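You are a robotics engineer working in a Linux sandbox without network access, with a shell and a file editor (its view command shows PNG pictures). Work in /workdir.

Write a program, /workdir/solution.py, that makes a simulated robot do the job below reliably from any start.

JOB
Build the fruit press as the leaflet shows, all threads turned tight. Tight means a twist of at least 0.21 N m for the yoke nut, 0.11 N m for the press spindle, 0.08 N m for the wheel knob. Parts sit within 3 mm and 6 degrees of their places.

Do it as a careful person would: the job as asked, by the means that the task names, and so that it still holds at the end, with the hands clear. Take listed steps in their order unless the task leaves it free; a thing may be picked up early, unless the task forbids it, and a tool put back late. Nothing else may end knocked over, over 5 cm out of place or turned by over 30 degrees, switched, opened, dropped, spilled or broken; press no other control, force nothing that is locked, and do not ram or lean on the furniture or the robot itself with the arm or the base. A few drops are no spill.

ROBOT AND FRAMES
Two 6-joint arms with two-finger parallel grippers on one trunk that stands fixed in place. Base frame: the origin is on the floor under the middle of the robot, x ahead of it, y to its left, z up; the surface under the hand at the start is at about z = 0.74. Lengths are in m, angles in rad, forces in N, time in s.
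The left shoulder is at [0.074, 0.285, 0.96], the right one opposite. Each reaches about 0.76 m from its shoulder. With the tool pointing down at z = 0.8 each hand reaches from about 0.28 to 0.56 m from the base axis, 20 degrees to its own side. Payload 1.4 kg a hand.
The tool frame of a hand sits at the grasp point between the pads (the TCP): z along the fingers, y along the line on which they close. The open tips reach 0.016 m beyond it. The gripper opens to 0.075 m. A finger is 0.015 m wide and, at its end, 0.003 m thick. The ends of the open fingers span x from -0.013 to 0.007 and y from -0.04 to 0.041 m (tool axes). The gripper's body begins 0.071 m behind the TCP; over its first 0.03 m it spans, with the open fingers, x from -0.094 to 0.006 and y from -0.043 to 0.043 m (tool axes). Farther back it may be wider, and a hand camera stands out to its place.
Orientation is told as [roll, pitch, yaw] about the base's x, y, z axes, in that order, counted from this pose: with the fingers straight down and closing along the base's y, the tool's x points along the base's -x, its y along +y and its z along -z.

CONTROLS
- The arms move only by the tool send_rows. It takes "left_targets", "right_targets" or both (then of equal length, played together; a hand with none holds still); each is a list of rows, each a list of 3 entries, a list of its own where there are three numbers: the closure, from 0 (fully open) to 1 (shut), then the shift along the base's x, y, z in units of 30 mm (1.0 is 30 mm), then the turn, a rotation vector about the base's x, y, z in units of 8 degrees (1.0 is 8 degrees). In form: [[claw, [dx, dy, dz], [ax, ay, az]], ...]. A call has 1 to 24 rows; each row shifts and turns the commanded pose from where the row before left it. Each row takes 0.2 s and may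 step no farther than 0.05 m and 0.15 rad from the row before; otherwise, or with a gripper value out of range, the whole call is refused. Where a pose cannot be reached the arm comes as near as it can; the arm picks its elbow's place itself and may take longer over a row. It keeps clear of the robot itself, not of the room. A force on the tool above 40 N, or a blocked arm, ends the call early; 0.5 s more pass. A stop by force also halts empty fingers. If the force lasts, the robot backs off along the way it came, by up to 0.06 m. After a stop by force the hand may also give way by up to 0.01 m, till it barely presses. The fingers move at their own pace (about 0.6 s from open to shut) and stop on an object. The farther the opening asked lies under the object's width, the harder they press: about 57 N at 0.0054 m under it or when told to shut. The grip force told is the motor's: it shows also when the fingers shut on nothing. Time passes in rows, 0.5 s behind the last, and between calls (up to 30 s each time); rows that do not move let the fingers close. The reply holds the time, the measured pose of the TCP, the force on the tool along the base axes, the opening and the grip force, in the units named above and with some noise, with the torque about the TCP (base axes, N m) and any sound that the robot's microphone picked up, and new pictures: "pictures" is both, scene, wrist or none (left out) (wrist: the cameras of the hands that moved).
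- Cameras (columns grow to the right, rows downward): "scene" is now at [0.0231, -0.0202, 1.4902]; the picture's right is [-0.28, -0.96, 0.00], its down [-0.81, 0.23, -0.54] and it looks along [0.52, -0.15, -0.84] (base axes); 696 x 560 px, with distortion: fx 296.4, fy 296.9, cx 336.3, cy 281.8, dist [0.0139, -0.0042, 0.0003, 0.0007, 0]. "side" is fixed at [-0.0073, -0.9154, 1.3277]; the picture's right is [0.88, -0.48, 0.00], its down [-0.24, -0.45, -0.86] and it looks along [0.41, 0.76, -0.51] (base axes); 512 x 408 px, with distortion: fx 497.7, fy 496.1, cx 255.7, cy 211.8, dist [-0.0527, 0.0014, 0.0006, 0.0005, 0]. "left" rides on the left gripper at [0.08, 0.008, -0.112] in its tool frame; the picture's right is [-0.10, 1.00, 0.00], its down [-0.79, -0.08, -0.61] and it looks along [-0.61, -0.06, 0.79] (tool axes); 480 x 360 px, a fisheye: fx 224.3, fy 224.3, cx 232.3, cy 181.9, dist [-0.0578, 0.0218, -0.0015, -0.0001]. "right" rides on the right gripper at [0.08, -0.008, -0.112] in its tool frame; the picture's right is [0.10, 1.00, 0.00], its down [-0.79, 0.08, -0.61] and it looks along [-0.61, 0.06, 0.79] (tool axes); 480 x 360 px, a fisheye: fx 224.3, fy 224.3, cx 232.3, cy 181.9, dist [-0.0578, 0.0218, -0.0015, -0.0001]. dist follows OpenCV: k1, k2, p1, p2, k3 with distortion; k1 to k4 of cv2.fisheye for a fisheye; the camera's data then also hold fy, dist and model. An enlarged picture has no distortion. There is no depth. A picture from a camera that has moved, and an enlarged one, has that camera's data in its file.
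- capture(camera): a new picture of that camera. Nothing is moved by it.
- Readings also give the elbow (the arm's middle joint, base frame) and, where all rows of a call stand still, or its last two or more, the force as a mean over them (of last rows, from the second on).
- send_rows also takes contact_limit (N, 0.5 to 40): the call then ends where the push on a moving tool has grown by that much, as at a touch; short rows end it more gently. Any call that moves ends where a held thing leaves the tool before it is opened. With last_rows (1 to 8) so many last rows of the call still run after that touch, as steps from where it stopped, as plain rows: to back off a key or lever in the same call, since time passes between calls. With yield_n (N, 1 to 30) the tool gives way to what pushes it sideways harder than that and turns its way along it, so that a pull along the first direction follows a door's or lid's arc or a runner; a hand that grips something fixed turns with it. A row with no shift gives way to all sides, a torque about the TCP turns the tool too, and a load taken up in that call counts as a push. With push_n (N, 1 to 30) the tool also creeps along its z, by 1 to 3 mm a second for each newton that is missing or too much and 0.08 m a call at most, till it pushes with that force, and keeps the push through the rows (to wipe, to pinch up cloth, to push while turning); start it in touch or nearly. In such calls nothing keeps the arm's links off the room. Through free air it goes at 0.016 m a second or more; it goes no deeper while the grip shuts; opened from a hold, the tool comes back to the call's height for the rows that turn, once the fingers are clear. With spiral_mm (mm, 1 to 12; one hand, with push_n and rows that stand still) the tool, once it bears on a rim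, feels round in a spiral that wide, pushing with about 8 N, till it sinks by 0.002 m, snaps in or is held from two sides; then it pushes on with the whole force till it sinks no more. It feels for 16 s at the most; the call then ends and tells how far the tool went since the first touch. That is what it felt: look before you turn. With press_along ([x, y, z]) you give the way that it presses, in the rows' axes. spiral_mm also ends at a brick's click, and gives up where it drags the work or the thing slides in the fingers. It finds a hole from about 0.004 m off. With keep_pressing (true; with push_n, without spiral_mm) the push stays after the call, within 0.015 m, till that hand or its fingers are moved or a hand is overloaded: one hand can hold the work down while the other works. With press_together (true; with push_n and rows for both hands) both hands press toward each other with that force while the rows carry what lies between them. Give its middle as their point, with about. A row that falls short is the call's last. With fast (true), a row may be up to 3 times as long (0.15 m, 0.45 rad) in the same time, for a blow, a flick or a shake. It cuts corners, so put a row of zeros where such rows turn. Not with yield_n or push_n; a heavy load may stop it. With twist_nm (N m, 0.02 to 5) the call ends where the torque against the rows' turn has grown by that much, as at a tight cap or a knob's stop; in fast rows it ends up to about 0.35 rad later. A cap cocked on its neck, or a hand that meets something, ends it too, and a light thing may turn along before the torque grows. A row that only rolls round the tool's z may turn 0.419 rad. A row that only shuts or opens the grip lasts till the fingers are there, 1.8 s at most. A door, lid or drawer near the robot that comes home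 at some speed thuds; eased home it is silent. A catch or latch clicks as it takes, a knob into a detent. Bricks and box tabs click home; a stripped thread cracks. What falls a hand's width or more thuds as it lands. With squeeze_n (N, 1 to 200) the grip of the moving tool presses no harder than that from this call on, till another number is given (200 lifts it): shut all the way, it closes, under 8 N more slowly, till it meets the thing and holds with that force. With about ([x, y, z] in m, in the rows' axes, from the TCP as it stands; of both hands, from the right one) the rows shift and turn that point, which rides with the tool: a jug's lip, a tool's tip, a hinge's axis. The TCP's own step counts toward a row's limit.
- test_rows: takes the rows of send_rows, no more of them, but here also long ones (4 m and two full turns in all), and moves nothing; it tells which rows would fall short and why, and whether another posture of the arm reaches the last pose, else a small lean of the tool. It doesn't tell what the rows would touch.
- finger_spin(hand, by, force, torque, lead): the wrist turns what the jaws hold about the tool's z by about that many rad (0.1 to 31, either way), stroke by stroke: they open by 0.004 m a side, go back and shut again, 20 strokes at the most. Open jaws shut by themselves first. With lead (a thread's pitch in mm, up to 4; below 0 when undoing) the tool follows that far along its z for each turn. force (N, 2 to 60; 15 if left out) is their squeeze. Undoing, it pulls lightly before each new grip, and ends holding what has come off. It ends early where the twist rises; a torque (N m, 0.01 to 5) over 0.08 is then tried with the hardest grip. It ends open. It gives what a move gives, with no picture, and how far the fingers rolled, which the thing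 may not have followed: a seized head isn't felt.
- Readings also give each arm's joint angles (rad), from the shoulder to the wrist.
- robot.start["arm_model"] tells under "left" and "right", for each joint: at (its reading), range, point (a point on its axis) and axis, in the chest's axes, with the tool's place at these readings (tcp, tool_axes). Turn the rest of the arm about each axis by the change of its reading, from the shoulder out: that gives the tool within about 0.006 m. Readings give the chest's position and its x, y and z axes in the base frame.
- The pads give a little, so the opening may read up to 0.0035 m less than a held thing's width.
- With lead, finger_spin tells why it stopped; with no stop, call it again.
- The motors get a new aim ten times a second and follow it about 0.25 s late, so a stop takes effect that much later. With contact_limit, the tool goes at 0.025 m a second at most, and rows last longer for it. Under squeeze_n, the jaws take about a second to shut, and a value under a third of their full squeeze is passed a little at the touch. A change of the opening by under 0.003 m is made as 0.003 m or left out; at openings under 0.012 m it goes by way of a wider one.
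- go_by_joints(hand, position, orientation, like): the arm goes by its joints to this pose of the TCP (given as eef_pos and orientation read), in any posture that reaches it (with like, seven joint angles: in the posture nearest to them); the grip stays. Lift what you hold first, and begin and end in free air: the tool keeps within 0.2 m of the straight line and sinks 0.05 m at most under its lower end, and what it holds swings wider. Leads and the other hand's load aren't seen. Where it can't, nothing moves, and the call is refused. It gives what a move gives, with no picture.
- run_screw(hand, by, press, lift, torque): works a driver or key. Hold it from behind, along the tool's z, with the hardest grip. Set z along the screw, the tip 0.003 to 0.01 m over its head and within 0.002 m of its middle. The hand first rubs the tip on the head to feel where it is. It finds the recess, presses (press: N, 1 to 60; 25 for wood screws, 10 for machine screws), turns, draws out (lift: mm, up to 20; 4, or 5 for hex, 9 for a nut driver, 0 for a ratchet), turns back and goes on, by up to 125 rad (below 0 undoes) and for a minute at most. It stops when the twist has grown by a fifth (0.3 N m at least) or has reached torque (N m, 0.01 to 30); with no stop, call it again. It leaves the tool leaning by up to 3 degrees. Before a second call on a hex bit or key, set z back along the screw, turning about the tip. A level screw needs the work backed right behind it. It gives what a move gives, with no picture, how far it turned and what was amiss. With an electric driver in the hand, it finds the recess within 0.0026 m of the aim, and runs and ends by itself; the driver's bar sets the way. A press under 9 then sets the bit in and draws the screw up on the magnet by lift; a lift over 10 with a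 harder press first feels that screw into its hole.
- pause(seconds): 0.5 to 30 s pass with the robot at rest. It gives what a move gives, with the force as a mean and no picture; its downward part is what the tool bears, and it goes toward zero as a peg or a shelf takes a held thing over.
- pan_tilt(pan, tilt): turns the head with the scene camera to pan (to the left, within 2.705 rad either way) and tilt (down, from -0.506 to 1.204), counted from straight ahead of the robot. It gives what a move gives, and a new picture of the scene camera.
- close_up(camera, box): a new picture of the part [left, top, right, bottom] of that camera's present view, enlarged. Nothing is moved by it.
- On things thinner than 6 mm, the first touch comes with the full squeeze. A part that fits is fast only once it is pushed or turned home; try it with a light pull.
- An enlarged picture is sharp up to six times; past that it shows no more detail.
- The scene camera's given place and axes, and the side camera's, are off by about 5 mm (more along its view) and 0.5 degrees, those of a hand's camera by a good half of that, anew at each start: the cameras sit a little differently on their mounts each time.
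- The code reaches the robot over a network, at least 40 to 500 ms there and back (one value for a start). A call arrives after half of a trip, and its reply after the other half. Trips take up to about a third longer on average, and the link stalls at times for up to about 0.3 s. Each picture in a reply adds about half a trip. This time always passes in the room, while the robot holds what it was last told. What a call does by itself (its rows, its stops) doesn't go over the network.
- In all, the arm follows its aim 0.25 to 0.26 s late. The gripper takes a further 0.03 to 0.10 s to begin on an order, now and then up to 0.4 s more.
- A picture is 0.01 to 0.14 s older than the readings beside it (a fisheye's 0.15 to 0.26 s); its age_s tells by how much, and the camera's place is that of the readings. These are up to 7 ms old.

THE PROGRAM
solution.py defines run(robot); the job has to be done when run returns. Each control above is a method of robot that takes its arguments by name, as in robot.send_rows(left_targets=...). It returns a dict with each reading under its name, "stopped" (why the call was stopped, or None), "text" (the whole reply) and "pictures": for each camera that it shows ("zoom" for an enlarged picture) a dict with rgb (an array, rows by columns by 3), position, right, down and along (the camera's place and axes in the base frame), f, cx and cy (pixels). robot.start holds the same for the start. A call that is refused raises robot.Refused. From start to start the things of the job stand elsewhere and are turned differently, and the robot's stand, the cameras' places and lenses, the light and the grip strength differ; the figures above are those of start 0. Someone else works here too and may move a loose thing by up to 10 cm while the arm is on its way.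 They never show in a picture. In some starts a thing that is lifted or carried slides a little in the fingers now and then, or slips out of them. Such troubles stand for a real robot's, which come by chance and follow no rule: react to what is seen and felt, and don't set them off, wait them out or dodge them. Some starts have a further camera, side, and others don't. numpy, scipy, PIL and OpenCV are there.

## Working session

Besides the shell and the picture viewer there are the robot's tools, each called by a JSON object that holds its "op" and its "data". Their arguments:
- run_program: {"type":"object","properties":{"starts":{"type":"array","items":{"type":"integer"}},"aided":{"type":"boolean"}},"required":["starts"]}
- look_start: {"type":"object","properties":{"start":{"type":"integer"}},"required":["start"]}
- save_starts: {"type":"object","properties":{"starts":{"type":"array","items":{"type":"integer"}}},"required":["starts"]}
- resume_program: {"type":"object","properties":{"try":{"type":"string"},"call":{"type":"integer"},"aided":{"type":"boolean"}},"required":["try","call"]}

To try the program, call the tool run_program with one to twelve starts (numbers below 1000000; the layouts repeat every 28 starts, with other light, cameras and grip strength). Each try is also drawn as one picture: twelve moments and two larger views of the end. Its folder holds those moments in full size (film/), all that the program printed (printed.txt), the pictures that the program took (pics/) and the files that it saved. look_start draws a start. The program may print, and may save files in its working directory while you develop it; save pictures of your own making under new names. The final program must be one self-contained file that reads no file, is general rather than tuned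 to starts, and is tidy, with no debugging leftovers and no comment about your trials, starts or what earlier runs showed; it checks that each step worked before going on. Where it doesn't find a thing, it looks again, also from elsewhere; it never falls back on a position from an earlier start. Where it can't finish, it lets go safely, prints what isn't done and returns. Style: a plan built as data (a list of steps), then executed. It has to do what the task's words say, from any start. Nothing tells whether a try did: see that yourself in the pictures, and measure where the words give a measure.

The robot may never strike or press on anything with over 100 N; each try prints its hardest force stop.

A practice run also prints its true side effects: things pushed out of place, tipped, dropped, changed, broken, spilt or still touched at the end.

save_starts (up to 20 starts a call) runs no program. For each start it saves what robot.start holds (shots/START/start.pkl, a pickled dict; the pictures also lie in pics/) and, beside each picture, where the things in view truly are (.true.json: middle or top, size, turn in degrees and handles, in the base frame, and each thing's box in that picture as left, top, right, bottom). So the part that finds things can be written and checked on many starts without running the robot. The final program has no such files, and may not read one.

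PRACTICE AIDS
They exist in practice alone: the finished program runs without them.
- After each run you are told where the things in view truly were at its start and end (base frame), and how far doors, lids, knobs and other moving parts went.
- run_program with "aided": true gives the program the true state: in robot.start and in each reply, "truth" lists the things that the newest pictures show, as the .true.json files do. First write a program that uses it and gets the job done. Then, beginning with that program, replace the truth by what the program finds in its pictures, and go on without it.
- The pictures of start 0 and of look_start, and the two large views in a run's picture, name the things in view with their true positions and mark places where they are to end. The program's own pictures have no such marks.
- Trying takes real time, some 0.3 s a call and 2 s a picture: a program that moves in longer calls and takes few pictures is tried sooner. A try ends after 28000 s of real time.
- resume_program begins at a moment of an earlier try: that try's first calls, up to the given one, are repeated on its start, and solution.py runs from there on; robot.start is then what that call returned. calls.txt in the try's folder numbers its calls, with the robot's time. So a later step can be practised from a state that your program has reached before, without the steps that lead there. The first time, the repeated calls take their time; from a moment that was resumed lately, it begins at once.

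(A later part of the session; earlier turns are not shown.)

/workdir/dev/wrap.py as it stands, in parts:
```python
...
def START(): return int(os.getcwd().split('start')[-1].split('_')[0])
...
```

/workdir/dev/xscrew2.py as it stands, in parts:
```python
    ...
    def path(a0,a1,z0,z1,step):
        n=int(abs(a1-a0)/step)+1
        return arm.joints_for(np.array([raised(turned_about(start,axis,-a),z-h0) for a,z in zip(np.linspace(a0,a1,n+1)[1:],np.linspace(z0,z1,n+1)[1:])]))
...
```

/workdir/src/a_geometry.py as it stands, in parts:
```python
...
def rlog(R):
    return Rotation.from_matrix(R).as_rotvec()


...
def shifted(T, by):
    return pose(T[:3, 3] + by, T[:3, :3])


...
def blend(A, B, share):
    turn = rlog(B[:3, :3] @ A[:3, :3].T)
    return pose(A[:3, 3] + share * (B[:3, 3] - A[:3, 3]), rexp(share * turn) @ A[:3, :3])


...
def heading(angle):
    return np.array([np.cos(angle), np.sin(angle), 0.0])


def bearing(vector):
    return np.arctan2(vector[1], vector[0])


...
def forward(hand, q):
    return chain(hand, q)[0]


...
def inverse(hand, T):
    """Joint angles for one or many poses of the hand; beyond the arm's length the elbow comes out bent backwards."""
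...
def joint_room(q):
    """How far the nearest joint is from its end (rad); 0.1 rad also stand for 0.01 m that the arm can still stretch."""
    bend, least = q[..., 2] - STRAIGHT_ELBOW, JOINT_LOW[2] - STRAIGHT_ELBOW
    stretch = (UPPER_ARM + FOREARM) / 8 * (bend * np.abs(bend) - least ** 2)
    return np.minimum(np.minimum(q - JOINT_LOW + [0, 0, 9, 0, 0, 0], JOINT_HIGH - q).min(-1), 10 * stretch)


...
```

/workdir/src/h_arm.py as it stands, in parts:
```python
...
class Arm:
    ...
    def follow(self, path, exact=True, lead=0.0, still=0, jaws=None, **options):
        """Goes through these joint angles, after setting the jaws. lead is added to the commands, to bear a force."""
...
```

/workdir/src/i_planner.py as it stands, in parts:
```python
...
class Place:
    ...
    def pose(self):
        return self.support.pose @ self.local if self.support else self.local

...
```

```bash
cd /workdir; sed -n 260,510p src/j_job.py
```

```text
        def enter(gate, play):
            depth = min(deepest, gate + self.PRESS)
            for attempt, probe in enumerate(self.PROBES):
                aside = np.array(probe) * min(play, 1.2 * MM)
                if attempt % 3 == 0 and (play < 3 * MM or attempt):
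                    arm.settle(over(gate + self.HOVER), 2 * MM)
                    look(gate + self.HOVER)
                arm.come_down(over(gate - depth, aside), depth + 9 * MM)
                if gate < 2 * MM or height() < gate - min(depth - 3.5 * MM, gate / 2):
                    return aside
            raise Failed(f'the {thing.name} does not go in')

        top = gates[0][0] + self.HOVER
        high = max(top, self.planner.headroom(arm, over(0), arm.cloud(), self.world.terrain()))
        self.travel(arm, over(high))
        for _ in range(4):
            look(height())
            aside = [enter(gate, play) for gate, play in gates][-1]
            for press in (self.PRESS, 3 * self.PRESS):
                if height() > MM or press == self.PRESS:
                    arm.follow(arm.straight(over(-press, aside), 4 * MM), still=1)
            is_down = height() < (2.5 * MM if place.support else 9 * MM)
            if is_down and (not place.thread or gates[0][0] > 0.01 or self.caught(arm, over(-self.PRESS, aside))):
                break
            arm.lift(top + self.HOVER + 3 * self.PRESS, 5 * MM)
        else:
            raise Failed(f'the {thing.name} does not go all the way down')
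        T = turned_about(place.entry @ move.fold, place.entry[:3, 3], yaw_of(arm.pose @ arm.hold @ inv(place.entry @ move.fold))
                         ) if place.thread else place.pose @ move.fold
        thing.put(T, place.support, place.slack)
        thing.astray = False
        if thing.kind is SPINDLE and not grasp.firm:
            thing.forget_turn()
        hold, arm.held = arm.hold, None
        if place.thread and tilt_of(grasp.pose) < 25 * DEG:
            self.tighten(thing, place, grasp, T @ inv(hold))
        else:
            self.let_go(thing, grasp)

    def tighten(self, thing, place, grasp, start):
        try:
            self.screw(thing, place, grasp, start)
        finally:
            self.let_go(thing, grasp)

    def screw(self, thing, place, grasp, start):
        """Turns a thing down its thread till it is tight. The hand holds it at start, and turns back between strokes."""
        arm, thread, axis, first = grasp.arm, place.thread, place.pose[:3, 3], thing.pose
        sweep, travel, flat = self.planner.sweep(arm, start, axis, -1), first[2, 3] - axis[2], np.pi / 3
        angle = behind = 0.0        # how far the hand is turned, and how much farther the thing is

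        def sunk(angle):
            return np.clip((angle + behind - np.pi) / (2 * np.pi) * thread.pitch, 0, max(travel, 0))

        def hand_at(angle, lift=0.0):
            return raised(turned_about(start, axis, -angle), lift - sunk(angle))

        def arc(to, step, lift):
            angles = np.linspace(angle, to, int(abs(to - angle) / step) + 2)[1:]
            return list(arm.joints_for(np.array([hand_at(between, lift) for between in angles])))

        snug = False
        while behind < (travel / thread.pitch + 4) * 2 * np.pi:
            before, free = angle, behind > 0 and travel - sunk(sweep) > thread.pitch + MM
            path = arc(min(sweep, angle + 0.5), 0.05, 0) if snug else arc(
                sweep, 0.41 if free else 0.145, -self.PRESS * (behind < 2 * np.pi))
            try:
                arm.follow(path, exact=False, jaws=0, fast=bool(free),
                           twist_nm=self.TORQUE_MARGIN * thread.torque + self.WRIST_FRICTION)
                stopped = False
            except Blocked:
                stopped = True
            angle = wrap(yaw_of(start @ inv(arm.pose)) - np.pi / 2) + np.pi / 2
            thing.put(raised(turned_about(first, axis, -angle - behind), -sunk(angle)), place.support, place.slack)
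            if arm.opening < grasp.width - 5 * MM:
                raise Blocked(f'the fingers have lost the {thing.name}')
            if snug and stopped and angle - before < 0.3:
                thing.tight = True
                thing.forget_turn()
                return
            snug, back = stopped, flat * ((angle + 0.15) // flat)
            if back > 0 and angle > sweep - 0.5:
                start = raised(start, grasp.pose[2, 3] - start[2, 3])
                path = arc(angle - back, 0.41, 6 * MM)
                angle, behind = angle - back, behind + back
                arm.follow([*path[:-1], *arm.descent(hand_at(angle), 6 * MM)], exact=False, jaws=grasp.opening, fast=True, still=1)
                arm.settle(hand_at(angle), 3 * MM)
        raise Failed(f'the {thing.name} does not get tight')

    def let_go(self, thing, grasp):
        """Opens the hand, lifts it off the thing and looks at that."""
        arm = grasp.arm
        arm.relax()
        arm.jaws(grasp.opening)
        arm.lift(self.planner.rise(apply(arm.pose, hand_clouds(arm.opening)[0]), self.world.terrain(), 15))
        self.sight(arm, thing, apply(thing.pose, thing.kind.shape.skin[::5]))

    def carry(self, thing, move):
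        """Makes a move. Where the thing cannot be put in its place, it goes back to where it came from."""
        arm, width = move.take.arm, move.take.width
        hold = self.reach_for(thing, move.take)
        if hold is None:
            return
        origin = next((home for home in self.world.homes(thing) if self.sits(thing, home)), Place(thing.support, thing.local))
        arm.held, arm.held_width, arm.hold, arm.first_hold, thing.local = thing, width, hold, hold, None
        thing.bound, thing.tight = move.place, False
        try:
            self.put(thing, move)
        except Failed:
            if arm.held and not arm.emptied and tilt_of(origin.pose) < 5 * DEG:
                self.put(thing, Move(move.take, move.take, origin, 0))
            raise

    def go_on_screwing(self, thing, place):
        grasp = self.planner.turning_grasp(thing)
        hold = self.reach_for(thing, grasp)
        if hold is not None:
            self.tighten(thing, place, grasp, thing.pose @ inv(hold))

    # ---- the base

    def bring_base_near(self):
        """One move toward having the base where the hands reach over it."""
        base = self.world.base
        for goal, in_way in self.planner.sites():
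            grasp = self.planner.pull(goal, in_way)
            if grasp and not in_way:
                return self.pull(grasp, goal[:3, 3] - base.pose[:3, 3])
            way = [(BASE.shape, blend(base.pose, goal, share)) for share in np.linspace(0, 1, 7)]
            if move := grasp and self.planner.move_aside(in_way[0], way, goal[:3, 3]):
                return self.carry(in_way[0], move)
        self.base_near = True

    def pull(self, grasp, shift):
        """Drags the base by its rim, with a pull that grows till it follows."""
        arm, base = grasp.arm, self.world.base
        if self.reach_for(base, grasp) is None:
            return
        start, before, way, force, done = arm.pose, base.pose, shift / norm(shift), 4.0, 0.0
        with contextlib.suppress(Blocked):
            for _ in range(40):
                aim = min(done + 0.015, norm(shift))
                joints = arm.joints_for(shifted(start, way * aim))
                arm.follow([joints], lead=arm.lead_for(joints, way * force + UP * 4), still=1)
                moved = arm.pose[:3, 3] - start[:3, 3]
                base.put(shifted(before, moved * [1, 1, 0]), None, ON_TABLE)
                done = moved @ way
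                force += (aim - done - 2 * MM) * 130
                if done > norm(shift) - 5 * MM or force > 25 or moved[2] > 3.5 * MM:
                    break
        base.loosen(2)
        self.let_go(base, grasp)
        if (base.pose - before)[:3, 3] @ way < 0.3 * norm(shift):
            raise Blocked('the press base does not follow')

    # ---- the steps

    def sits(self, thing, place):
        if not thing.located or thing.support is not place.support:
            return False
        off = inv(place.local) @ thing.local
        askew = abs(wrap(yaw_of(off), 2 * np.pi / thing.kind.folds)) if thing.kind.looks and not place.thread else 0
        return norm(off[:3, 3] * [1, 1, 0.7 if place.thread else 1]) < 2.8 * MM and max(tilt_of(off), askew) < 5.5 * DEG

    @staticmethod
    def on_thread(thing, place):
        if not (place.thread and thing.support is place.support):
            return False
        off = inv(place.local) @ thing.local
        return norm(off[:2, 3]) < 4 * MM and off[2, 3] < place.thread.travel + 2 * MM

    def left(self, step):
        """The things of a step that are not yet as it wants them."""
        if not step.places:
            return [] if self.base_near else step.things
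        return [thing for thing in step.things
                if not any(self.sits(thing, place) and (thing.tight or not place.thread) for place in step.places)]

    def advance(self, thing, step):
        """Makes the next move that brings a thing on."""
        if not thing.located:
            raise Missing(thing)
        free = [place for place in step.places if not any(
            self.sits(other, place) or self.on_thread(other, place) for other in step.things if other is not thing)]
        started = [place for place in free if self.on_thread(thing, place)]
        rivals = [other for other in self.left(step) if other.located and other is not thing and not other.astray
                  and not any(self.on_thread(other, place) for place in step.places)]
        if not step.places:
            self.bring_base_near()
        elif started:
            self.go_on_screwing(thing, started[0])
        elif move := self.planner.move(thing, free, rivals):
            self.carry(thing, move)
        else:
            self.rake(thing, *self.planner.rake(thing))

    def empty_hands(self):
        """Lowers what a hand still holds onto whatever is under it, and lets go."""
        for arm in self.arms:
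            if arm.held:
                thing, terrain = arm.held, self.world.terrain()
                if not arm.emptied:
                    with contextlib.suppress(Failed):
                        drop = terrain.above(apply(arm.pose, arm.cloud()), 1).min()
                        arm.follow(arm.straight(raised(arm.pose, -max(drop, 0)), 8 * MM), still=1)
                thing.lose(apply(arm.pose @ arm.hold, thing.kind.shape.centre))
                arm.held = None
                arm.relax()
                arm.jaws(arm.held_width + 8 * MM)
                arm.lift(0.04)

    def recover(self, mishap):
        """Gets the hands empty and finds out where the things are that the mishap has put in doubt."""
        self.empty_hands()
        if isinstance(mishap, Missing) and mishap.thing.located:
            self.find_again(mishap.thing)
        elif isinstance(mishap, Missing) or any(thing.trace is not None for thing in self.world.missing()):
            self.find_again()

    def do(self, step):
        """Does a step, and goes on till it has seen it done. A thing that gives trouble waits for the others."""
        order = sorted(step.things, key=lambda thing: norm(thing.middle - self.world.base.middle) if thing.located else 1)
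        mishaps, mishap, thing = dict.fromkeys(order, 0), None, order[0]
        for _ in range(14 + 6 * len(order)):
            try:
                if mishap:
                    self.recover(mishap)
                mishap, left = None, self.left(step)
                if not left:
                    return
                thing = min(left, key=lambda thing: (mishaps[thing] + self.world.buried(thing), order.index(thing)))
                self.planner.whim = min(0.7 * mishaps[thing], 2.5)
                self.advance(thing, step)
            except Failed as trouble:
                mishap = trouble
                mishaps[thing] += 1
                self.base_near |= mishaps[thing] > 3        # it will have to do where it stands
                if mishaps[thing] > self.MOST_MISHAPS:
                    raise
        raise Failed(f'too many attempts to {step.text}')

    def retire(self):
        """Gets the hands empty and clear."""
        for action in (self.empty_hands, *(lambda arm=arm: self.park(arm) for arm in self.arms)):
            with contextlib.suppress(Failed, self.head.robot.Refused):
                action()
```

```bash
cd /workdir; grep -n -i -A6 "test_rows" runs/003_start0/printed.txt | head -40 | cut -c1-400; grep -n test_rows runs/003_start0/calls.txt | head -5 | cut -c1-300; grep -n "test_rows" -B3 -A6 runs/003_start0/solution.py | head -60; echo; grep -n -i "meet the" runs/034_start30/printed.txt | head -8 | cut -c1-420
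```

```text
45:45 47.0 s test_rows
20-    for k in range(8):
21-        r=robot.send_rows(right_targets=[[0,[-1/30,0,0],[0,0,0]]]); show(r)
22-    print(time.time()-t)
23:    r=robot.test_rows(right_targets=[[0,[8,0,0],[0,0,0]]]); print(r)
24-    r=robot.send_rows(right_targets=[[0,[-1,-1.2,0],[0,0,-0.6]]]*8,left_targets=[[0,[-0.4,1.5,0.2],[0,0,0.6]]]*8,pictures='both'); show(r); show(r,'left')
25-    print(time.time()-t)
26-    for b in ([270,225,386,318],[360,215,476,308],[380,260,496,353],[280,280,396,373],[190,260,306,353],[190,200,306,293],[130,230,246,323]):
27-        r=robot.close_up(camera='scene',box=b)
28-    print(time.time()-t, r['text'], list(r))
```

```bash
cd /workdir; cat dev/wrap.py dev/lib.py dev/sol_full.py dev/sol_mix.py dev/drop.py dev/sm.py dev/s2.py dev/allsurvey.sh dev/allplan.sh
```

```text
import lib
from lib import *
import gzip,hashlib,traceback
KINDS={k.name:k for k in vars(lib).values() if isinstance(k,Kind)}
G=dict(n=0,job=None,fits=[],last=None,pic=0)
def log(*a):
    with open('log.txt','a') as f: print(f"[{G['n']}]",*a,file=f)
def crash():
    t=traceback.format_exc(); log(t); print(f"[{G['n']}]",t.strip().split('\n')[-1][:100])
class Proxy:
    def __init__(s,r): s._r=r; s.start=r.start; s.Refused=r.Refused
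    def __getattr__(s,name):
        f=getattr(s._r,name)
        def g(**k):
            r=f(**k); G['n']+=1
            if 'left_eef_pos' not in r:
                os.makedirs('looks',exist_ok=True); p=dict(next(iter(r['pictures'].values()))); p['rgb']=cv2.imencode('.png',p['rgb'])[1]; pickle.dump(p,open(f"looks/{G['n']:04d}.pic",'wb')); return r
            G['last']=r; G['nm']=G['n']
            extra=[l for l in r.get('text','').split('\n') if not l.startswith(('left_','right_','time','chest','head')) and 'joints allow' not in l and 'stops so far' not in l and 'icture' not in l and l.strip()]
            if extra or r.get('stopped'): log('TEXT',r.get('stopped'),' | '.join(extra)[:400])
            return r
        return g
def key(r): return hashlib.md5(repr([r['time'],list(r['left_eef_pos']),list(r['right_eef_pos'])]).encode()).hexdigest()[:12]
def save(tag,extra=None,path=None):
    job=G['job']
    for a in job.arms: a.lens.rgb=a.lens.gx=a.lens.gy=None
    class P(pickle.Pickler):
        def persistent_id(s,o): return 'robot' if isinstance(o,Proxy) else 'FALLEN' if o is FALLEN else 'ON_TABLE' if o is ON_TABLE else o.name if isinstance(o,Kind) and o.name in KINDS else None
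    os.makedirs('/workdir/states',exist_ok=True); k=key(G['last'])
    if not path and G.get('n0')==G['n']: return
    with gzip.open(path or f'/workdir/states/{k}.pkl','wb',1) as f: P(f).dump((job,G['nm'],extra))
    if not path: log('STATE',tag,k,'call',G['nm'],'t',G['last']['time'])
def load(k,robot=None):
    class P(pickle.Unpickler):
        def persistent_load(s,i): return robot if i=='robot' else FALLEN if i=='FALLEN' else ON_TABLE if i=='ON_TABLE' else KINDS[i]
    with gzip.open(k if '/' in k else f'/workdir/states/{k}.pkl','rb') as f: return P(f).load()
def hook(cls,name,before=None,after=None):
    f=getattr(cls,name)
    def g(s,*a,**k):
        if before: before(s,*a,**k)
        r=f(s,*a,**k)
        if after: after(s,r,*a,**k)
        return r
    setattr(cls,name,g)
def fmt(x,d=1): return '('+' '.join(f'{v:.{d}f}' for v in x)+')'
def ms(i): return f'{i.seen}/{i.match*100:.0f}/{i.weakest*100:.0f}'
def sent(a,r,rows,**k):
    T=a.calibration.pose_at(a.target); P=a.pose
    log(f' {a.hand[0]} rows{len(rows)} z{(P[2,3]-TABLE_Z)*1e3:.0f} lag',fmt((apply(P,PAD)-apply(T,PAD))*1e3),fmt(np.degrees(rlog(P[:3,:3]@T[:3,:3].T))),'F',fmt(a.force,0),'M',fmt(a.moment,2),f'w{a.opening*1e3:.1f}')
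def refined(f,r,*a,**k):
    if f not in G['fits']: G['fits'].append(f)
def before_look(j,arm,*a,**k):
    if isinstance(arm.robot,Proxy): os.makedirs('looks',exist_ok=True); save('',(arm,a,k),f"looks/{G['n']+1:04d}.pkl")
    G['fits']=[]; G['was']=(arm.pose,arm.hold,{t:t.pose for t in j.world.located()}); G['t0']=time.process_time()
def after_look(j,view,arm,wanted=(),points=None,half=0):
    P,H,was=G['was']; ts=[t for t in j.world.things if t.sighting and t.sighting.seen>=12 and t.located]; ts=sorted(ts,key=lambda t:(t not in wanted,-t.sighting.seen))[:4]
    s=' '.join(f"{t.name.split()[-1]}:{ms(t.sighting)}"+(fmt((t.middle-apply(was[t],t.kind.shape.centre))*1e3) if t in wanted else '') for t in ts)
    mine=[f for f in G['fits'] if f.camera is None]
    h=f" held {ms(mine[-1].items[0])} d"+fmt(twist_of(pose(-PAD)@arm.hold@inv(H)@pose(PAD))*U) if arm.held and mine else ''
    log(' LOOK',arm.hand[0],'corr',fmt((arm.pose[:3,3]-P[:3,3])*1e3),fmt(np.degrees(rlog(arm.pose[:3,:3]@P[:3,:3].T))),s+h,f"{time.process_time()-G['t0']:.1f}s")
    items=[Item(t.kind.shape,t.pose) for t in j.world.in_view(view)]+([Item(arm.held.kind.shape,arm.pose@arm.hold)] if arm.held else [])
    if items:
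        F=Fit(view,items,None,arm.screens()); F._sample()
        if len(F.owner):
            px,nn,_=F._linearise(); wh,st=view.edges_across(px,nn,2.5); F.hits=(np.minimum(2*st,1)*np.exp(-.5*(wh/.9)**2)).max(1)
        os.makedirs('ov',exist_ok=True); cv2.imwrite(f"ov/{G['n']:04d}.jpg",draw(F,1.5),[1,88])
hook(Arm,'_send',after=sent); hook(Fit,'refine',after=refined); hook(Job,'look',before_look,after_look)
def bcarry(j,thing,m): log('CARRY',thing.name,m.take.arm.hand,f'tilt {np.degrees(tilt_of(m.take.pose)):.0f}/{np.degrees(tilt_of(m.give.pose)):.0f} gaps {m.take.gap*1e3:.0f}/{m.give.gap*1e3:.0f} cost {m.cost:.1f} to',m.place.support.name if m.place.support else 'table',fmt(m.place.local[:3,3]*1e3,0)); save('carry')
def acarry(j,r,thing,m):
    if thing.located: log('PLACED',thing.name,fmt(twist_of(inv(m.place.pose@m.fold)@thing.pose)*U))
hook(Job,'carry',bcarry,acarry)
hook(Job,'put',lambda j,t,m:save('put',(t,m)))
hook(Job,'screw',lambda j,*a:save('screw',a),lambda j,r,t,*a:log('SCREWED',t.name,t.tight))
hook(Job,'pull',lambda j,g,s:(log('PULL',fmt(s*1e3)),save('pull')))
hook(Job,'rake',lambda j,t,g,s:(log('NOTE slide',t.name,g.arm.hand,f'{np.degrees(tilt_of(g.pose)):.0f}',fmt(t.middle*1e3,0),fmt(s*1e3)),save('slide')),lambda j,r,t,g,s:log('NOTE slid',fmt(t.middle*1e3,0)))
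hook(Arm,'find_fingers',after=lambda a,r:log('fingers',a.hand,a.mount_known,fmt(a.mount[:3,3]*1e3)))
hook(Job,'find_again',lambda j,s=None:log('MISSING',s and s.name,[t.name for t in j.world.missing()]),lambda j,r,s=None:log('NOTE still missing',[t.name for t in j.world.missing()]))
hook(World,'set_at',after=lambda w,r,t,T,s:log('FOUND' if w.spare is not None else 'found',t.name,fmt(t.middle*1e3,0),f'tilt {np.degrees(tilt_of(t.pose)):.0f}',t.support and t.support.name))
hook(Job,'caught',lambda j,a,T:log('tug'),lambda j,r,a,T:log('NOTE caught',r))
hook(World,'find_side',lambda w,t,v:G.update(side=t.pose),lambda w,r,t,v:log('NOTE side',t.name,'FLIPPED' if t.pose is not G['side'] else 'same',[ms(f.items[0]) for f in G['fits'][-2:]]))
hook(Arm,'back_out',lambda a:log('NOTE back out',a.hand))
hook(Job,'do',lambda j,s:log('STEP',s.text))
hook(Job,'recover',lambda j,m:(log('NOTE mishap',m),save('recover',str(m))))
def begin(robot):
    robot=Proxy(robot); G['last']=robot.start
    if robot.start['time']==0:
        job=G['job']=Job(robot); job.prepare(); log('missing',[t.name for t in job.world.things if not t.located]); save('prepared'); return job,None
    k=key(robot.start)
    if not os.path.exists(f'/workdir/states/{k}.pkl'):
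        c=[(abs(float(l.split()[-1])-robot.start['time']),-int(f.split('/')[-2][:3]),l.split()[3]) for f in glob.glob(f'/workdir/runs/*_start{START()}/log.txt') for l in open(f) if '] STATE' in l]
        k=min(c)[2]; log('nearest state',min(c))
    job,G['n'],extra=load(k,robot); G['job']=job; G['n0']=G['nm']=G['n']
    old(job,START())
    for a in job.arms:
        m=a.motors; a.take(robot.start); log('resumed',fmt(np.degrees(a.motors-m),2))
    return job,extra

def START(): return int(os.getcwd().split('start')[-1].split('_')[0])
class Replay:
    def __init__(s,d,n): s.d,s.n=d,n
    def pic(s):
        p=pickle.load(open(f'{s.d}/looks/{s.n:04d}.pic','rb')); p['rgb']=cv2.imdecode(p['rgb'],1); s.n+=1; return p
    def capture(s,camera): return {'pictures':{camera:s.pic()}}
    def close_up(s,**k): return {'pictures':{'zoom':s.pic()}}
def replay(d,n):
    job,_,(arm,a,k)=load(f'{d}/looks/{n:04d}.pkl',Replay(d,n)); G['job']=job; G['n']=n; old(job,int(d.split('start')[-1].split('_')[0])); return job,arm,a,k
def old(job,n):
    for a in job.arms:
        if not hasattr(a,'told_mount'):
            class R: start=pickle.load(open(f'/workdir/shots/{n}/start.pkl','rb'))
            a.told_mount=Arm(R,a.hand).told_mount; a.way_out=None
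import sys,glob,json,pickle,time,os
for _f in sorted(glob.glob('/workdir/src/*.py')): exec(compile(open(_f).read(),_f,'exec'))
np.set_printoptions(precision=4,suppress=True,linewidth=170)
U=np.r_[[1000]*3,[57.3]*3]
def loadpic(path):
    if path.endswith('.png'): path=path[:-4]
    p=json.load(open(path+'.json')); p['rgb']=cv2.imread(path+'.png')[...,::-1].copy(); return p
def draw(F,k=2,gamma=0.7,im=None):
    if im is None: im=cv2.resize((255*(F.view.rgb[...,::-1]/255.)**gamma).astype('uint8'),None,fx=k,fy=k,interpolation=cv2.INTER_CUBIC)
    if len(getattr(F,'owner',[])):
        px=F.view.project(F._points()[0]); hits=F.hits if len(getattr(F,'hits',[]))==len(px) else np.zeros(len(px))
        for u,h in zip(px,hits):
            cv2.circle(im,tuple(int(v) for v in ((u+.5)*k-.5)*16),12,(0,255,0) if h>.5 else (0,0,255),-1,cv2.LINE_AA,4)
    return im
def truth(s): 
    out={}
    for f in glob.glob(f'/workdir/shots/{s}/pics/*.true.json'):
        t=json.load(open(f)); 
        for x in (t if isinstance(t,list) else t['things']): out[x['name'],tuple(x['centre'])]=x
    return list(out.values())
DEBUG=os.environ.get('DEBUG')
import sys
sys.path.insert(0,'/workdir/dev')
from drop import *
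def run(robot):
    try:
        job,_=begin(robot); plan=make_plan(job.world)
        try:
            for step in plan: job.do(step)
        except Exception: crash()
        job.retire(); save('end'); print([s.text for s in plan if job.left(s)])
    except Exception: crash()
import sys
sys.path.insert(0,'/workdir/dev')
from drop import *
def late(j,*a):
    if G['last']['time']>G.get('limit',1e9): raise Over
hook(Job,'advance',late)
def stave_drops(job,plan,rows):
    G['limit']=1550; job.do(plan[0]); job.do(plan[1]); seen=set()
    def inject(j,t,m):
        if t.kind is STAVE and t not in seen and m.place.support is j.world.sieve and t.support is j.world.rack:
            seen.add(t)
            if len(seen)%3 and rows: G['drop']=rows.pop(0)
    hook(Job,'carry',inject)
    job.do(plan[2])
def part_drops(job,plan,names):
    G['limit']=1500; w=job.world; P=job.planner; rng=np.random.default_rng(START())
    sits=Job.sits
    Job.sits=lambda j,t,p: (t.located and not t.astray and tilt_of(t.pose)<.1 and G.get('drop') is None and t.support is None) if p.support is None else sits(j,t,p)
    for name in names:
        t=getattr(w,name); wo=w.terrain([t])
        if not t.located: continue
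        goal=w.homes(t)[0] if t is w.spindle else min(P.stops(t,wo),key=lambda s:abs(norm(s.pose[:3,3]-t.middle)-.12)+.5*abs(min(norm(s.pose[:2,3]-x[:2]) for x in SHOULDER.values())-.36))
        G['drop']=int(rng.integers(6,10))
        if t is w.spindle:
            m=P.move(t,[goal])
            try: job.carry(t,m)
            except Failed as e: job.recover(e)
        try: job.do(Step('practise '+name,[t],[goal]))
        except Failed: crash(); job.empty_hands()
def run(robot):
    try:
        job,_=begin(robot); plan=make_plan(job.world)
        try:
            if START()==33: stave_drops(job,plan,[7,8,6,9,5,10,7])
            elif START()==36: part_drops(job,plan,['cap','knob','block','spindle','yoke','wheel','cap','knob','sieve','knob','cap'])
            else:
                for step in plan: job.do(step)
        except Exception: crash()
        job.retire(); save('end'); print([s.text for s in plan if job.left(s)])
    except Exception: crash()
# dev only: lets a carried thing go after some rows, to practise finding it
from wrap import *
send0=Arm._send
def send(a,rows,**k):
    n=G.get('drop')
    if n is None or not a.held: return send0(a,rows,**k)
    if n>=len(rows): G['drop']=n-len(rows); return send0(a,rows,**k)
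    G['drop']=None; c=1-(a.held_width+5*MM)/WIDEST
    try: send0(a,rows[:n]+[[c]+r[1:] for r in rows[n:n+2]]+[[1,[0,0,0],[0,0,0]]]*3,**k)
    except Blocked: pass
    a.resume(1.0); a.unladen_aim=a.aim; a.take(a.robot.pause(seconds=1)); log('NOTE dropped',a.held.name,'from',fmt((apply(a.pose@a.hold,a.held.kind.shape.centre)-UP*TABLE_Z)*1e3,0))
    raise Blocked('dropped')
Arm._send=send
def bfind(w,views):
    if w.spare is None: return
    os.makedirs('finds',exist_ok=True)
    vs=[(dict(rgb=cv2.imencode('.png',view.rgb)[1],f=view.focal[0],fy=view.focal[1],cx=view.centre[0],cy=view.centre[1],model=view.model,dist=view.dist,position=view.pose[:3,3],right=view.pose[:3,0],down=view.pose[:3,1],along=view.pose[:3,2]),[(i.shape is PALM,i.pose) for i in view.screens]) for view in views]
    save('',vs,f"finds/{G['n']:04d}.pkl")
hook(World,'find_missing',bfind)
def show_truth(robot,p):
    t=robot._r.capture(camera='scene').get('truth') or []; G['n']+=1
    t=sorted([x for x in t if 'centre' in x],key=lambda x:norm(np.array(x['centre'][:2])-p[:2]))[:6]
    for x in t: log('TRUTH',{k:v for k,v in x.items() if k!='box'})
import sys,re
# compact summary of a run's log: one line per carry
for d in sys.argv[1:]:
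    print('==',d); cur=None; out=[]
    for l in open(d+'/log.txt'):
        m=re.match(r'\[(\d+)\] (.*)',l)
        if not m:
            if re.match(r'\w+[.\w]*: ',l): out.append('  !'+l.strip()[:150])
            continue
        n,t=int(m[1]),m[2]
        if t.startswith('CARRY'): cur=dict(n=n,looks=0,moves=0,put=None); out.append(f"{n} "+re.sub(r' (tilt|gaps|cost)','',t[6:].split(' to ')[0])+(' >table' if 'to table' in t else ' >home' if ('to rack' in t or 'to holder' in t) else ''))
        elif t.startswith('STATE put') and cur: cur['put']=n; cur['looks0']=cur['looks']; out[-1]+=f' put@{t.split()[4]}'
        elif t.startswith('STATE carry'): out[-1]+=f' @{t.split()[4]}'
        elif t.startswith('STATE screw') and out: out[-1]+=f' screw@{t.split()[4]}'
        elif t.startswith(' LOOK') and cur: cur['looks']+=1
        elif t.startswith('PLACED'): out[-1]+=f" calls {(cur['put'] or n)-cur['n']}+{n-(cur['put'] or n)} looks {cur['looks']} "+t[t.index('('):]
        elif t.startswith(('PULL','MISSING','FOUND','TEXT','missing','NOTE','SCREW')) and t!='missing []' and t.strip()!='TEXT None stops so far: 1': out.append(f'  {n} {t[:130]}')
    print('\n'.join(out))
from wrap import *
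class Fake:
    def __init__(s,d):
        s.full=loadpic(sorted(glob.glob(d+'/pics/*_scene.png'))[-1]); s.z=[p for p in map(loadpic,sorted(glob.glob(d+'/pics/*zoom.png'))) if p['position'][2]>1.4]; s.i=0; s.boxes=[]
    def capture(s,camera): return {'pictures':{'scene':s.full}}
def survey(d):
    R=Fake(d); w=World(); H=Head(R,w)
    def enl(whole,points): H.v=H._view(stitched(R.z)); return H.v
    H.enlarged=enl; fits=[]; f0=w.fit; w.fit=lambda *a,**k:(fits.append(f0(*a,**k)),fits[-1])[1]
    H.survey(); del w.fit; return w,H,fits[-1],R
def topmap(w,k=2):
    T=w.terrain(); im=cv2.applyColorMap(np.clip(np.sqrt(T.heights/800.)*255,0,255).astype('uint8'),cv2.COLORMAP_JET)
    im[(np.kron(w.spare>0,np.ones((5,5)))>0)&(T.heights==0)]=(200,200,200)
    return im[::-1,::-1][::k,::k].copy()
def dumpw(w,s):
    class P(pickle.Pickler):
        def persistent_id(s,o): return o.name if isinstance(o,Kind) else None
    for t in w.things: t.sighting=None
    os.makedirs('/workdir/worlds',exist_ok=True)
    with gzip.open(f'/workdir/worlds/{s}.pkl','wb',1) as f: P(f).dump(w)
if __name__=='__main__':
  for d in sys.argv[1:]:
    t0=time.time(); w,H,F,R=survey('../runs/'+d); s=int(d.split('start')[1]); errs=[]
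    names={'press base':w.base,'sieve base':w.sieve,'top hoop':w.hoop,'press block':w.block,'thrust cap':w.cap,'press yoke':w.yoke}
    for t in truth(s%28):
        th=names.get(t['name'])
        if th and th.located: errs.append(np.round((th.middle[:2]-t['centre'][:2])*1000).astype(int).tolist())
    print(s,round(time.time()-t0),'missing',[t.name for t in w.things if not t.located],' '.join(f'{t.name.split()[-1][:4]}{t.sighting.match*100:.0f}' for t in w.things[:13] if t.sighting),'err',np.abs(errs-np.mean(errs,0)).max().round())
    cv2.imwrite(f'../v/s{s}.png',draw(F,1)); cv2.imwrite(f'../v/m{s}.png',topmap(w,3)); dumpw(w,s)
export OMP_NUM_THREADS=1 OPENBLAS_NUM_THREADS=1; cd /workdir/dev
python3 s2.py 008_start{0..9} > /tmp/sa.txt 2>&1 & python3 s2.py 008_start{10,11} 011_start{12..19} > /tmp/sb.txt 2>&1; wait; cat /tmp/sa.txt /tmp/sb.txt | sed 's/array//g'
export OMP_NUM_THREADS=1 OPENBLAS_NUM_THREADS=1; cd /workdir/dev
python3 p2.py {0..9} > /tmp/pa.txt 2>&1 & python3 p2.py {10..19} > /tmp/pb.txt 2>&1; wait; cat /tmp/pa.txt /tmp/pb.txt
```

```bash
cd /workdir; grep -n -i "short\|fall" runs/003_start0/printed.txt | head -5 | cut -c1-600; echo; grep -n -i "TEXT" runs/034_start30/log.txt | head -12 | cut -c1-460; echo; grep -h -i "TEXT" runs/03*/log.txt | sed 's/[-0-9.]\+/N/g' | cut -c1-260 | sort | uniq -c | sort -rn | head -20
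```

```text
71:{'stopped': None, 'text': 'right hand would fall short: row 1 (row 1: joint 4 at its end (1 is at the shoulder); short by 0.225 m and 0.0 rad; no clear posture reaches the last pose from here; it does with the tool turned by [0.0, -0.524, 0.0] rad about the base axes)', 'right hand would fall short': 'row 1 (row 1: joint 4 at its end (1 is at the shoulder); short by 0.225 m and 0.0 rad; no clear posture reaches the last pose from here; it does with the tool turned by [0.0, -0.524, 0.0] rad about the base axes)', 'pictures': {}}

46:[40] TEXT None left hand out of reach, approached as far as the arm can: row 9 (row 9: the arm would meet the robot's body; short by 0.006 m and 0.017 rad)
50:[43] TEXT None left hand out of reach, approached as far as the arm can: row 1 (row 1: the arm would meet the robot's body; short by 0.006 m and 0.0 rad)
51:[44] TEXT None left hand out of reach, approached as far as the arm can: row 1 (row 1: the arm would meet the robot's body; short by 0.037 m and 0.035 rad)
52:[45] TEXT None left hand out of reach, approached as far as the arm can: row 1 (row 1: the arm would meet the robot's body; short by 0.037 m and 0.035 rad)
53:[46] TEXT None left hand out of reach, approached as far as the arm can: row 1 (row 1: the arm would meet the robot's body; short by 0.04 m and 0.035 rad)
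103:[96] TEXT None left hand out of reach, approached as far as the arm can: row 6 (row 6: the arm would meet the robot's body; short by 0.006 m and 0.017 rad)
154:[141] TEXT stopped in row 2 (right hand): the arm was blocked; the commanded pose is now the measured one stopped in row 2 (right hand): the arm was blocked; the commanded pose is now the measured one
170:[155] TEXT stopped in row 4 (right hand): the held thing left the tool; the commanded pose is now the measured one stopped in row 4 (right hand): the held thing left the tool; the commanded pose is now the measured one
322:[283] TEXT None right hand out of reach, approached as far as the arm can: row 6 (row 6: the arm would meet the robot's body; short by 0.004 m and 0.017 rad)
324:[284] TEXT None right hand out of reach, approached as far as the arm can: row 6 (row 6: the arm would meet the robot's body; short by 0.003 m and 0.0 rad)
425:[371] TEXT None right hand out of reach, approached as far as the arm can: row 8 (row 8: the arm would meet the robot's body; short by 0.005 m and 0.017 rad)
436:[379] TEXT None right hand out of reach, approached as far as the arm can: row 3 (row 3: the arm would meet the robot's body; short by 0.008 m and 0.0 rad)

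     50 [N] TEXT stopped in row N (right hand): the torque grew by the amount asked; the commanded pose is now the measured one stopped in row N (right hand): the torque grew by the amount asked; the commanded pose is now the measured one
     28 [N] TEXT None hardest press of base, trunk or arm so far: N N
     21 [N] TEXT None the right forearm leant on something, up to N N | hardest press of base, trunk or arm so far: N N
     14 [N] TEXT None right hand out of reach, approached as far as the arm can: row N (row N: the arm would meet the robot's body; short by N m and N rad)
     14 [N] TEXT None left hand out of reach, approached as far as the arm can: row N (row N: the arm can't take that pose from this posture; short by N m and N rad)
     11 [N] TEXT stopped in row N (right hand): the arm was blocked; the commanded pose is now the measured one stopped in row N (right hand): the arm was blocked; the commanded pose is now the measured one
     10 [N] TEXT stopped in row N (left hand): the torque grew by the amount asked; the commanded pose is now the measured one stopped in row N (left hand): the torque grew by the amount asked; the commanded pose is now the measured one
      6 [N] TEXT None right hand out of reach, approached as far as the arm can: row N (row N: joint N at its end (N is at the shoulder); short by N m and N rad)
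      6 [N] TEXT None left hand out of reach, approached as far as the arm can: row N (row N: the arm would meet the robot's body; short by N m and N rad)
      6 [N] TEXT None heard: thud
      5 [N] TEXT stopped in row N (right hand): the arm was blocked (forearm on something outside); the commanded pose is now the measured one the right forearm leant on something, up to N N | hardest press of base, trunk or arm so far: N N | stopped in row N (right h
      4 [N] TEXT stopped in row N (right hand): the held thing left the tool; the commanded pose is now the measured one stopped in row N (right hand): the held thing left the tool; the commanded pose is now the measured one
      4 [N] TEXT None the right forearm leant on something, up to N N
      3 [N] TEXT stopped in row N (left hand): the held thing left the tool; the commanded pose is now the measured one stopped in row N (left hand): the held thing left the tool; the commanded pose is now the measured one
      2 [N] TEXT stopped in row N (right hand): the force on the tool passed its limit at N N (the readings are from after the stop); the commanded pose is now the measured one hardest press of base, trunk or arm so far: N N | stopped in row N (right hand): the force 
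```

```bash
cd /workdir; cat runs/003_start0/printed.txt | tail -12 | cut -c1-700; ls runs/034_start30 runs/034_start30/film; ls runs/034_start30/pics | head -30
```

```text
41.4 None [0.3508, -0.2647, 1.0258] [0.007, -0.007, -0.002] [0.6, -0.2, -0.1] [-0.01, 0.0, 0.02] 0.075 [0.101, 0.258, 0.0, 1.347, 1.527, 1.566, 0.103]
42.6 None [0.3508, -0.2648, 1.0259] [0.007, -0.007, -0.002] [1.7, 0.4, 0.4] [0.0, 0.0, -0.04] 0.075 [0.101, 0.258, 0.0, 1.347, 1.527, 1.566, 0.103]
43.6 None [0.3503, -0.2646, 1.0263] [0.007, -0.007, -0.002] [1.6, 1.2, 0.6] [-0.02, -0.02, 0.0] 0.075 [0.101, 0.257, 0.0, 1.349, 1.527, 1.566, 0.103]
44.7 None [0.349, -0.2646, 1.026] [0.007, -0.007, -0.002] [2.3, 0.3, 1.6] [-0.03, -0.06, -0.01] 0.075 [0.101, 0.253, 0.0, 1.354, 1.527, 1.566, 0.103]
45.7 None [0.3468, -0.2649, 1.0259] [0.007, -0.004, -0.002] [2.1, -0.8, 0.7] [0.0, -0.01, -0.01] 0.075 [0.103, 0.246, 0.0, 1.363, 1.527, 1.566, 0.103]
46.7 None [0.3466, -0.2649, 1.0259] [0.007, -0.004, -0.002] [2.4, 0.2, 0.9] [-0.01, 0.0, 0.0] 0.075 [0.103, 0.246, 0.0, 1.363, 1.527, 1.566, 0.103]
78.44685649871826
{'stopped': None, 'text': 'right hand would fall short: row 1 (row 1: joint 4 at its end (1 is at the shoulder); short by 0.225 m and 0.0 rad; no clear posture reaches the last pose from here; it does with the tool turned by [0.0, -0.524, 0.0] rad about the base axes)', 'right hand would fall short': 'row 1 (row 1: joint 4 at its end (1 is at the shoulder); short by 0.225 m and 0.0 rad; no clear posture reaches the last pose from here; it does with the tool turned by [0.0, -0.524, 0.0] rad about the base axes)', 'pictures': {}}
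49.5 None [0.1039, -0.5509, 1.0262] [0.005, -0.007, -0.672] [-1.1, 2.8, -1.9] [-0.03, 0.02, -0.05] 0.075 [-1.3, 0.077, 0.0, 1.56, 1.503, 1.562, -0.628]
49.5 None [0.1759, 0.3868, 1.0178] [0.0, -0.018, 0.662] [-2.2, -1.0, -2.2] [0.01, -0.03, 0.03] 0.075 [-0.648, -0.319, 0.0, 1.939, 1.506, 1.571, 0.014]
87.9250340461731
103.7739086151123 6.04 times; it has an f, cx and cy of its own ['stopped', 'text', '6.04 times; it has an f, cx and cy of its own', 'pictures']
runs/034_start30:
calls.txt
film
film.png
finds
log.txt
looks
ov
pics
printed.txt
solution.py

runs/034_start30/film:
00_0s.png
01_45s.png
02_71s.png
03_113s.png
04_146s.png
05_207s.png
06_256s.png
07_349s.png
08_435s.png
09_601s.png
10_707s.png
11_804s.png
000_left.json
000_left.png
000_right.json
000_right.png
000_scene.json
000_scene.png
000_side.json
000_side.png
002_zoom.json
002_zoom.png
006_zoom.json
006_zoom.png
008_scene.json
008_scene.png
009_zoom.json
009_zoom.png
010_zoom.json
010_zoom.png
011_zoom.json
011_zoom.png
012_zoom.json
012_zoom.png
015_right.json
015_right.png
017_right.json
017_right.png
020_right.json
020_right.png
022_right.json
022_right.png
```

```bash
cd /workdir; cp -r src /tmp/src_034; cat > dev/sol_probe.py <<'E'
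import sys
sys.path.insert(0,'/workdir/dev')
from wrap import *
def run(robot):
    job=Job(robot); rng=np.random.default_rng(START()); out=[]
    for arm in job.arms:
        arm.follow(np.linspace(arm.joints, job.PARKED[arm.hand], 14)[1:], exact=False)
    def row(A,B): return [0,((B[:3,3]-A[:3,3])/.03).tolist(),(rlog(B[:3,:3]@A[:3,:3].T)/(8*DEG)).tolist()]
    t0=time.time()
    while len(out)<500:
        arm=job.arms[rng.integers(2)]; h=arm.hand; s=1 if h=='left' else -1
        p=np.array([rng.uniform(.08,.22),s*rng.uniform(-.2,.6),rng.uniform(.76,1.05)])
        az=bearing(p-SHOULDER[h]); R=rz(az)@ry(rng.uniform(-.7,.4))@rx(rng.uniform(-.4,.4))@rz(rng.uniform(-2,2))
        T=pose(p,R); way=heading(az*rng.uniform(0,1)); S=shifted(T,way*.17)
        line=inverse(h,np.array([blend(S,T,k/8) for k in range(9)]))
        if joint_room(line).min()<0.02: continue
        mid=forward(h,np.r_[line[0][0],0,1.3,1.4,0,line[0][5]])
        try: r=robot.test_rows(**{h+'_targets':[row(arm.aim,mid),row(mid,S),row(S,T)]})['text']
        except robot.Refused as e: r='REFUSED '+str(e)
        out.append((h,S,T,r))
        if time.time()-t0>900: break
    pickle.dump(out,open('probe.pkl','wb')); print(len(out),time.time()-t0)
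E
cp dev/sol_probe.py solution.py
```

```text
(no output)
```

{"op": "run_program", "data": {"starts": [0,2,30,7]}}

```text
start 0: the program ran to its end; ended at 182 s after 502 calls; force stops 0; side effects: none; picture: runs/035_start0/film.png
truly, at the start (base frame, m): press base middle [0.521, -0.126, 0.826], turned -106.0 degrees; sieve base middle [0.468, 0.095, 0.749], turned 91.0 degrees; beech stave middle [0.324, -0.293, 0.786], turned -19.0 degrees; beech stave middle [0.306, -0.345, 0.786], turned -19.0 degrees; beech stave middle [0.289, -0.397, 0.786], turned -19.0 degrees; beech stave middle [0.271, -0.449, 0.786], turned -19.0 degrees; beech stave middle [0.254, -0.501, 0.786], turned -19.0 degrees; beech stave middle [0.377, -0.311, 0.786], turned -19.0 degrees; beech stave middle [0.359, -0.363, 0.786], turned -19.0 degrees; beech stave middle [0.342, -0.415, 0.786], turned -19.0 degrees; beech stave middle [0.324, -0.467, 0.786], turned -19.0 degrees; beech stave middle [0.307, -0.519, 0.786], turned -19.0 degrees; top hoop middle [0.692, 0.064, 0.747], turned -122.0 degrees; press block middle [0.55, -0.335, 0.782], turned -47.0 degrees; thrust cap middle [0.349, -0.192, 0.748], turned -121.0 degrees; press yoke middle [0.438, -0.398, 0.752], turned -99.0 degrees
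truly, at the end (base frame, m): press base middle [0.521, -0.126, 0.826], turned -106.0 degrees; sieve base middle [0.468, 0.095, 0.749], turned 91.0 degrees; beech stave middle [0.324, -0.293, 0.786], turned -19.0 degrees; beech stave middle [0.306, -0.345, 0.786], turned -19.0 degrees; beech stave middle [0.289, -0.397, 0.786], turned -19.0 degrees; beech stave middle [0.271, -0.449, 0.786], turned -19.0 degrees; beech stave middle [0.254, -0.501, 0.786], turned -19.0 degrees; beech stave middle [0.377, -0.311, 0.786], turned -19.0 degrees; beech stave middle [0.359, -0.363, 0.786], turned -19.0 degrees; beech stave middle [0.342, -0.415, 0.786], turned -19.0 degrees; beech stave middle [0.324, -0.467, 0.786], turned -19.0 degrees; beech stave middle [0.307, -0.519, 0.786], turned -19.0 degrees; top hoop middle [0.692, 0.064, 0.747], turned -122.0 degrees; press block middle [0.55, -0.335, 0.782], turned -47.0 degrees; thrust cap middle [0.349, -0.192, 0.748], turned -121.0 degrees; press yoke middle [0.438, -0.398, 0.752], turned -99.0 degrees
500 385.3287744522095

start 2: the program ran to its end; ended at 34 s after 502 calls; force stops 0; side effects: none; picture: runs/035_start2/film.png
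truly, at the start (base frame, m): press base middle [0.446, -0.197, 0.826], turned -91.0 degrees; sieve base middle [0.41, 0.061, 0.749], turned -99.0 degrees; beech stave middle [0.225, -0.325, 0.786], turned -19.0 degrees; beech stave middle [0.207, -0.377, 0.786], turned -19.0 degrees; beech stave middle [0.189, -0.429, 0.786], turned -19.0 degrees; beech stave middle [0.171, -0.481, 0.786], turned -19.0 degrees; beech stave middle [0.153, -0.533, 0.786], turned -19.0 degrees; beech stave middle [0.277, -0.343, 0.786], turned -19.0 degrees; beech stave middle [0.26, -0.395, 0.786], turned -19.0 degrees; beech stave middle [0.242, -0.447, 0.786], turned -19.0 degrees; beech stave middle [0.224, -0.499, 0.786], turned -19.0 degrees; beech stave middle [0.206, -0.551, 0.786], turned -19.0 degrees; top hoop middle [0.598, 0.056, 0.747], turned 101.0 degrees; press block middle [0.489, -0.438, 0.782], turned -177.0 degrees; thrust cap middle [0.255, -0.255, 0.748], turned -90.0 degrees; press yoke middle [0.321, -0.468, 0.752], turned -97.0 degrees
truly, at the end (base frame, m): press base middle [0.446, -0.197, 0.826], turned -91.0 degrees; sieve base middle [0.41, 0.061, 0.749], turned -99.0 degrees; beech stave middle [0.225, -0.325, 0.786], turned -19.0 degrees; beech stave middle [0.207, -0.377, 0.786], turned -19.0 degrees; beech stave middle [0.189, -0.429, 0.786], turned -19.0 degrees; beech stave middle [0.171, -0.481, 0.786], turned -19.0 degrees; beech stave middle [0.153, -0.533, 0.786], turned -19.0 degrees; beech stave middle [0.277, -0.343, 0.786], turned -19.0 degrees; beech stave middle [0.26, -0.395, 0.786], turned -19.0 degrees; beech stave middle [0.242, -0.447, 0.786], turned -19.0 degrees; beech stave middle [0.224, -0.499, 0.786], turned -19.0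 degrees; beech stave middle [0.206, -0.551, 0.786], turned -19.0 degrees; top hoop middle [0.598, 0.056, 0.747], turned 101.0 degrees; press block middle [0.489, -0.438, 0.782], turned -177.0 degrees; thrust cap middle [0.255, -0.255, 0.748], turned -90.0 degrees; press yoke middle [0.321, -0.468, 0.752], turned -97.0 degrees
500 179.0278820991516

start 30: the program ran to its end; ended at 156 s after 502 calls; force stops 0; side effects: none; picture: runs/035_start30/film.png
truly, at the start (base frame, m): press base middle [0.446, -0.196, 0.826], turned -91.0 degrees; sieve base middle [0.41, 0.061, 0.749], turned -99.0 degrees; beech stave middle [0.225, -0.325, 0.786], turned -19.0 degrees; beech stave middle [0.207, -0.377, 0.786], turned -19.0 degrees; beech stave middle [0.189, -0.429, 0.786], turned -19.0 degrees; beech stave middle [0.171, -0.481, 0.786], turned -19.0 degrees; beech stave middle [0.153, -0.533, 0.786], turned -19.0 degrees; beech stave middle [0.278, -0.343, 0.786], turned -19.0 degrees; beech stave middle [0.26, -0.395, 0.786], turned -19.0 degrees; beech stave middle [0.242, -0.447, 0.786], turned -19.0 degrees; beech stave middle [0.224, -0.499, 0.786], turned -19.0 degrees; beech stave middle [0.206, -0.551, 0.786], turned -19.0 degrees; top hoop middle [0.598, 0.056, 0.747], turned 101.0 degrees; press block middle [0.489, -0.437, 0.782], turned -177.0 degrees; thrust cap middle [0.255, -0.255, 0.748], turned -90.0 degrees; press yoke middle [0.321, -0.468, 0.752], turned -97.0 degrees
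truly, at the end (base frame, m): press base middle [0.446, -0.196, 0.826], turned -91.0 degrees; sieve base middle [0.41, 0.061, 0.749], turned -99.0 degrees; beech stave middle [0.225, -0.325, 0.786], turned -19.0 degrees; beech stave middle [0.207, -0.377, 0.786], turned -19.0 degrees; beech stave middle [0.189, -0.429, 0.786], turned -19.0 degrees; beech stave middle [0.171, -0.481, 0.786], turned -19.0 degrees; beech stave middle [0.153, -0.533, 0.786], turned -19.0 degrees; beech stave middle [0.278, -0.343, 0.786], turned -19.0 degrees; beech stave middle [0.26, -0.395, 0.786], turned -19.0 degrees; beech stave middle [0.242, -0.447, 0.786], turned -19.0 degrees; beech stave middle [0.224, -0.499, 0.786], turned -19.0 degrees; beech stave middle [0.206, -0.551, 0.786], turned -19.0 degrees; top hoop middle [0.598, 0.056, 0.747], turned 101.0 degrees; press block middle [0.489, -0.437, 0.782], turned -177.0 degrees; thrust cap middle [0.255, -0.255, 0.748], turned -90.0 degrees; press yoke middle [0.321, -0.468, 0.752], turned -97.0 degrees
500 348.7667963504791

start 7: the program ran to its end; ended at 40 s after 502 calls; force stops 0; side effects: none; picture: runs/035_start7/film.png
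truly, at the start (base frame, m): press base middle [0.524, -0.081, 0.826], turned -98.0 degrees; sieve base middle [0.509, 0.2, 0.749], turned -124.0 degrees; beech stave middle [0.331, -0.247, 0.786], turned -19.0 degrees; beech stave middle [0.313, -0.299, 0.786], turned -19.0 degrees; beech stave middle [0.295, -0.351, 0.786], turned -19.0 degrees; beech stave middle [0.277, -0.403, 0.786], turned -19.0 degrees; beech stave middle [0.258, -0.454, 0.786], turned -19.0 degrees; beech stave middle [0.384, -0.265, 0.786], turned -19.0 degrees; beech stave middle [0.366, -0.317, 0.786], turned -19.0 degrees; beech stave middle [0.348, -0.369, 0.786], turned -19.0 degrees; beech stave middle [0.329, -0.421, 0.786], turned -19.0 degrees; beech stave middle [0.311, -0.473, 0.786], turned -19.0 degrees; top hoop middle [0.715, 0.176, 0.747], turned -75.0 degrees; press block middle [0.595, -0.315, 0.782], turned -37.0 degrees; thrust cap middle [0.385, 0.098, 0.748], turned -94.0 degrees; press yoke middle [0.423, -0.322, 0.752], turned -109.0 degrees
truly, at the end (base frame, m): press base middle [0.524, -0.081, 0.826], turned -98.0 degrees; sieve base middle [0.509, 0.2, 0.749], turned -124.0 degrees; beech stave middle [0.331, -0.247, 0.786], turned -19.0 degrees; beech stave middle [0.313, -0.299, 0.786], turned -19.0 degrees; beech stave middle [0.295, -0.351, 0.786], turned -19.0 degrees; beech stave middle [0.277, -0.403, 0.786], turned -19.0 degrees; beech stave middle [0.258, -0.454, 0.786], turned -19.0 degrees; beech stave middle [0.384, -0.265, 0.786], turned -19.0 degrees; beech stave middle [0.366, -0.317, 0.786], turned -19.0 degrees; beech stave middle [0.348, -0.369, 0.786], turned -19.0 degrees; beech stave middle [0.329, -0.421, 0.786], turned -19.0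 degrees; beech stave middle [0.311, -0.473, 0.786], turned -19.0 degrees; top hoop middle [0.715, 0.176, 0.747], turned -75.0 degrees; press block middle [0.595, -0.315, 0.782], turned -37.0 degrees; thrust cap middle [0.385, 0.098, 0.748], turned -94.0 degrees; press yoke middle [0.423, -0.322, 0.752], turned -109.0 degrees
500 189.21699738502502
```

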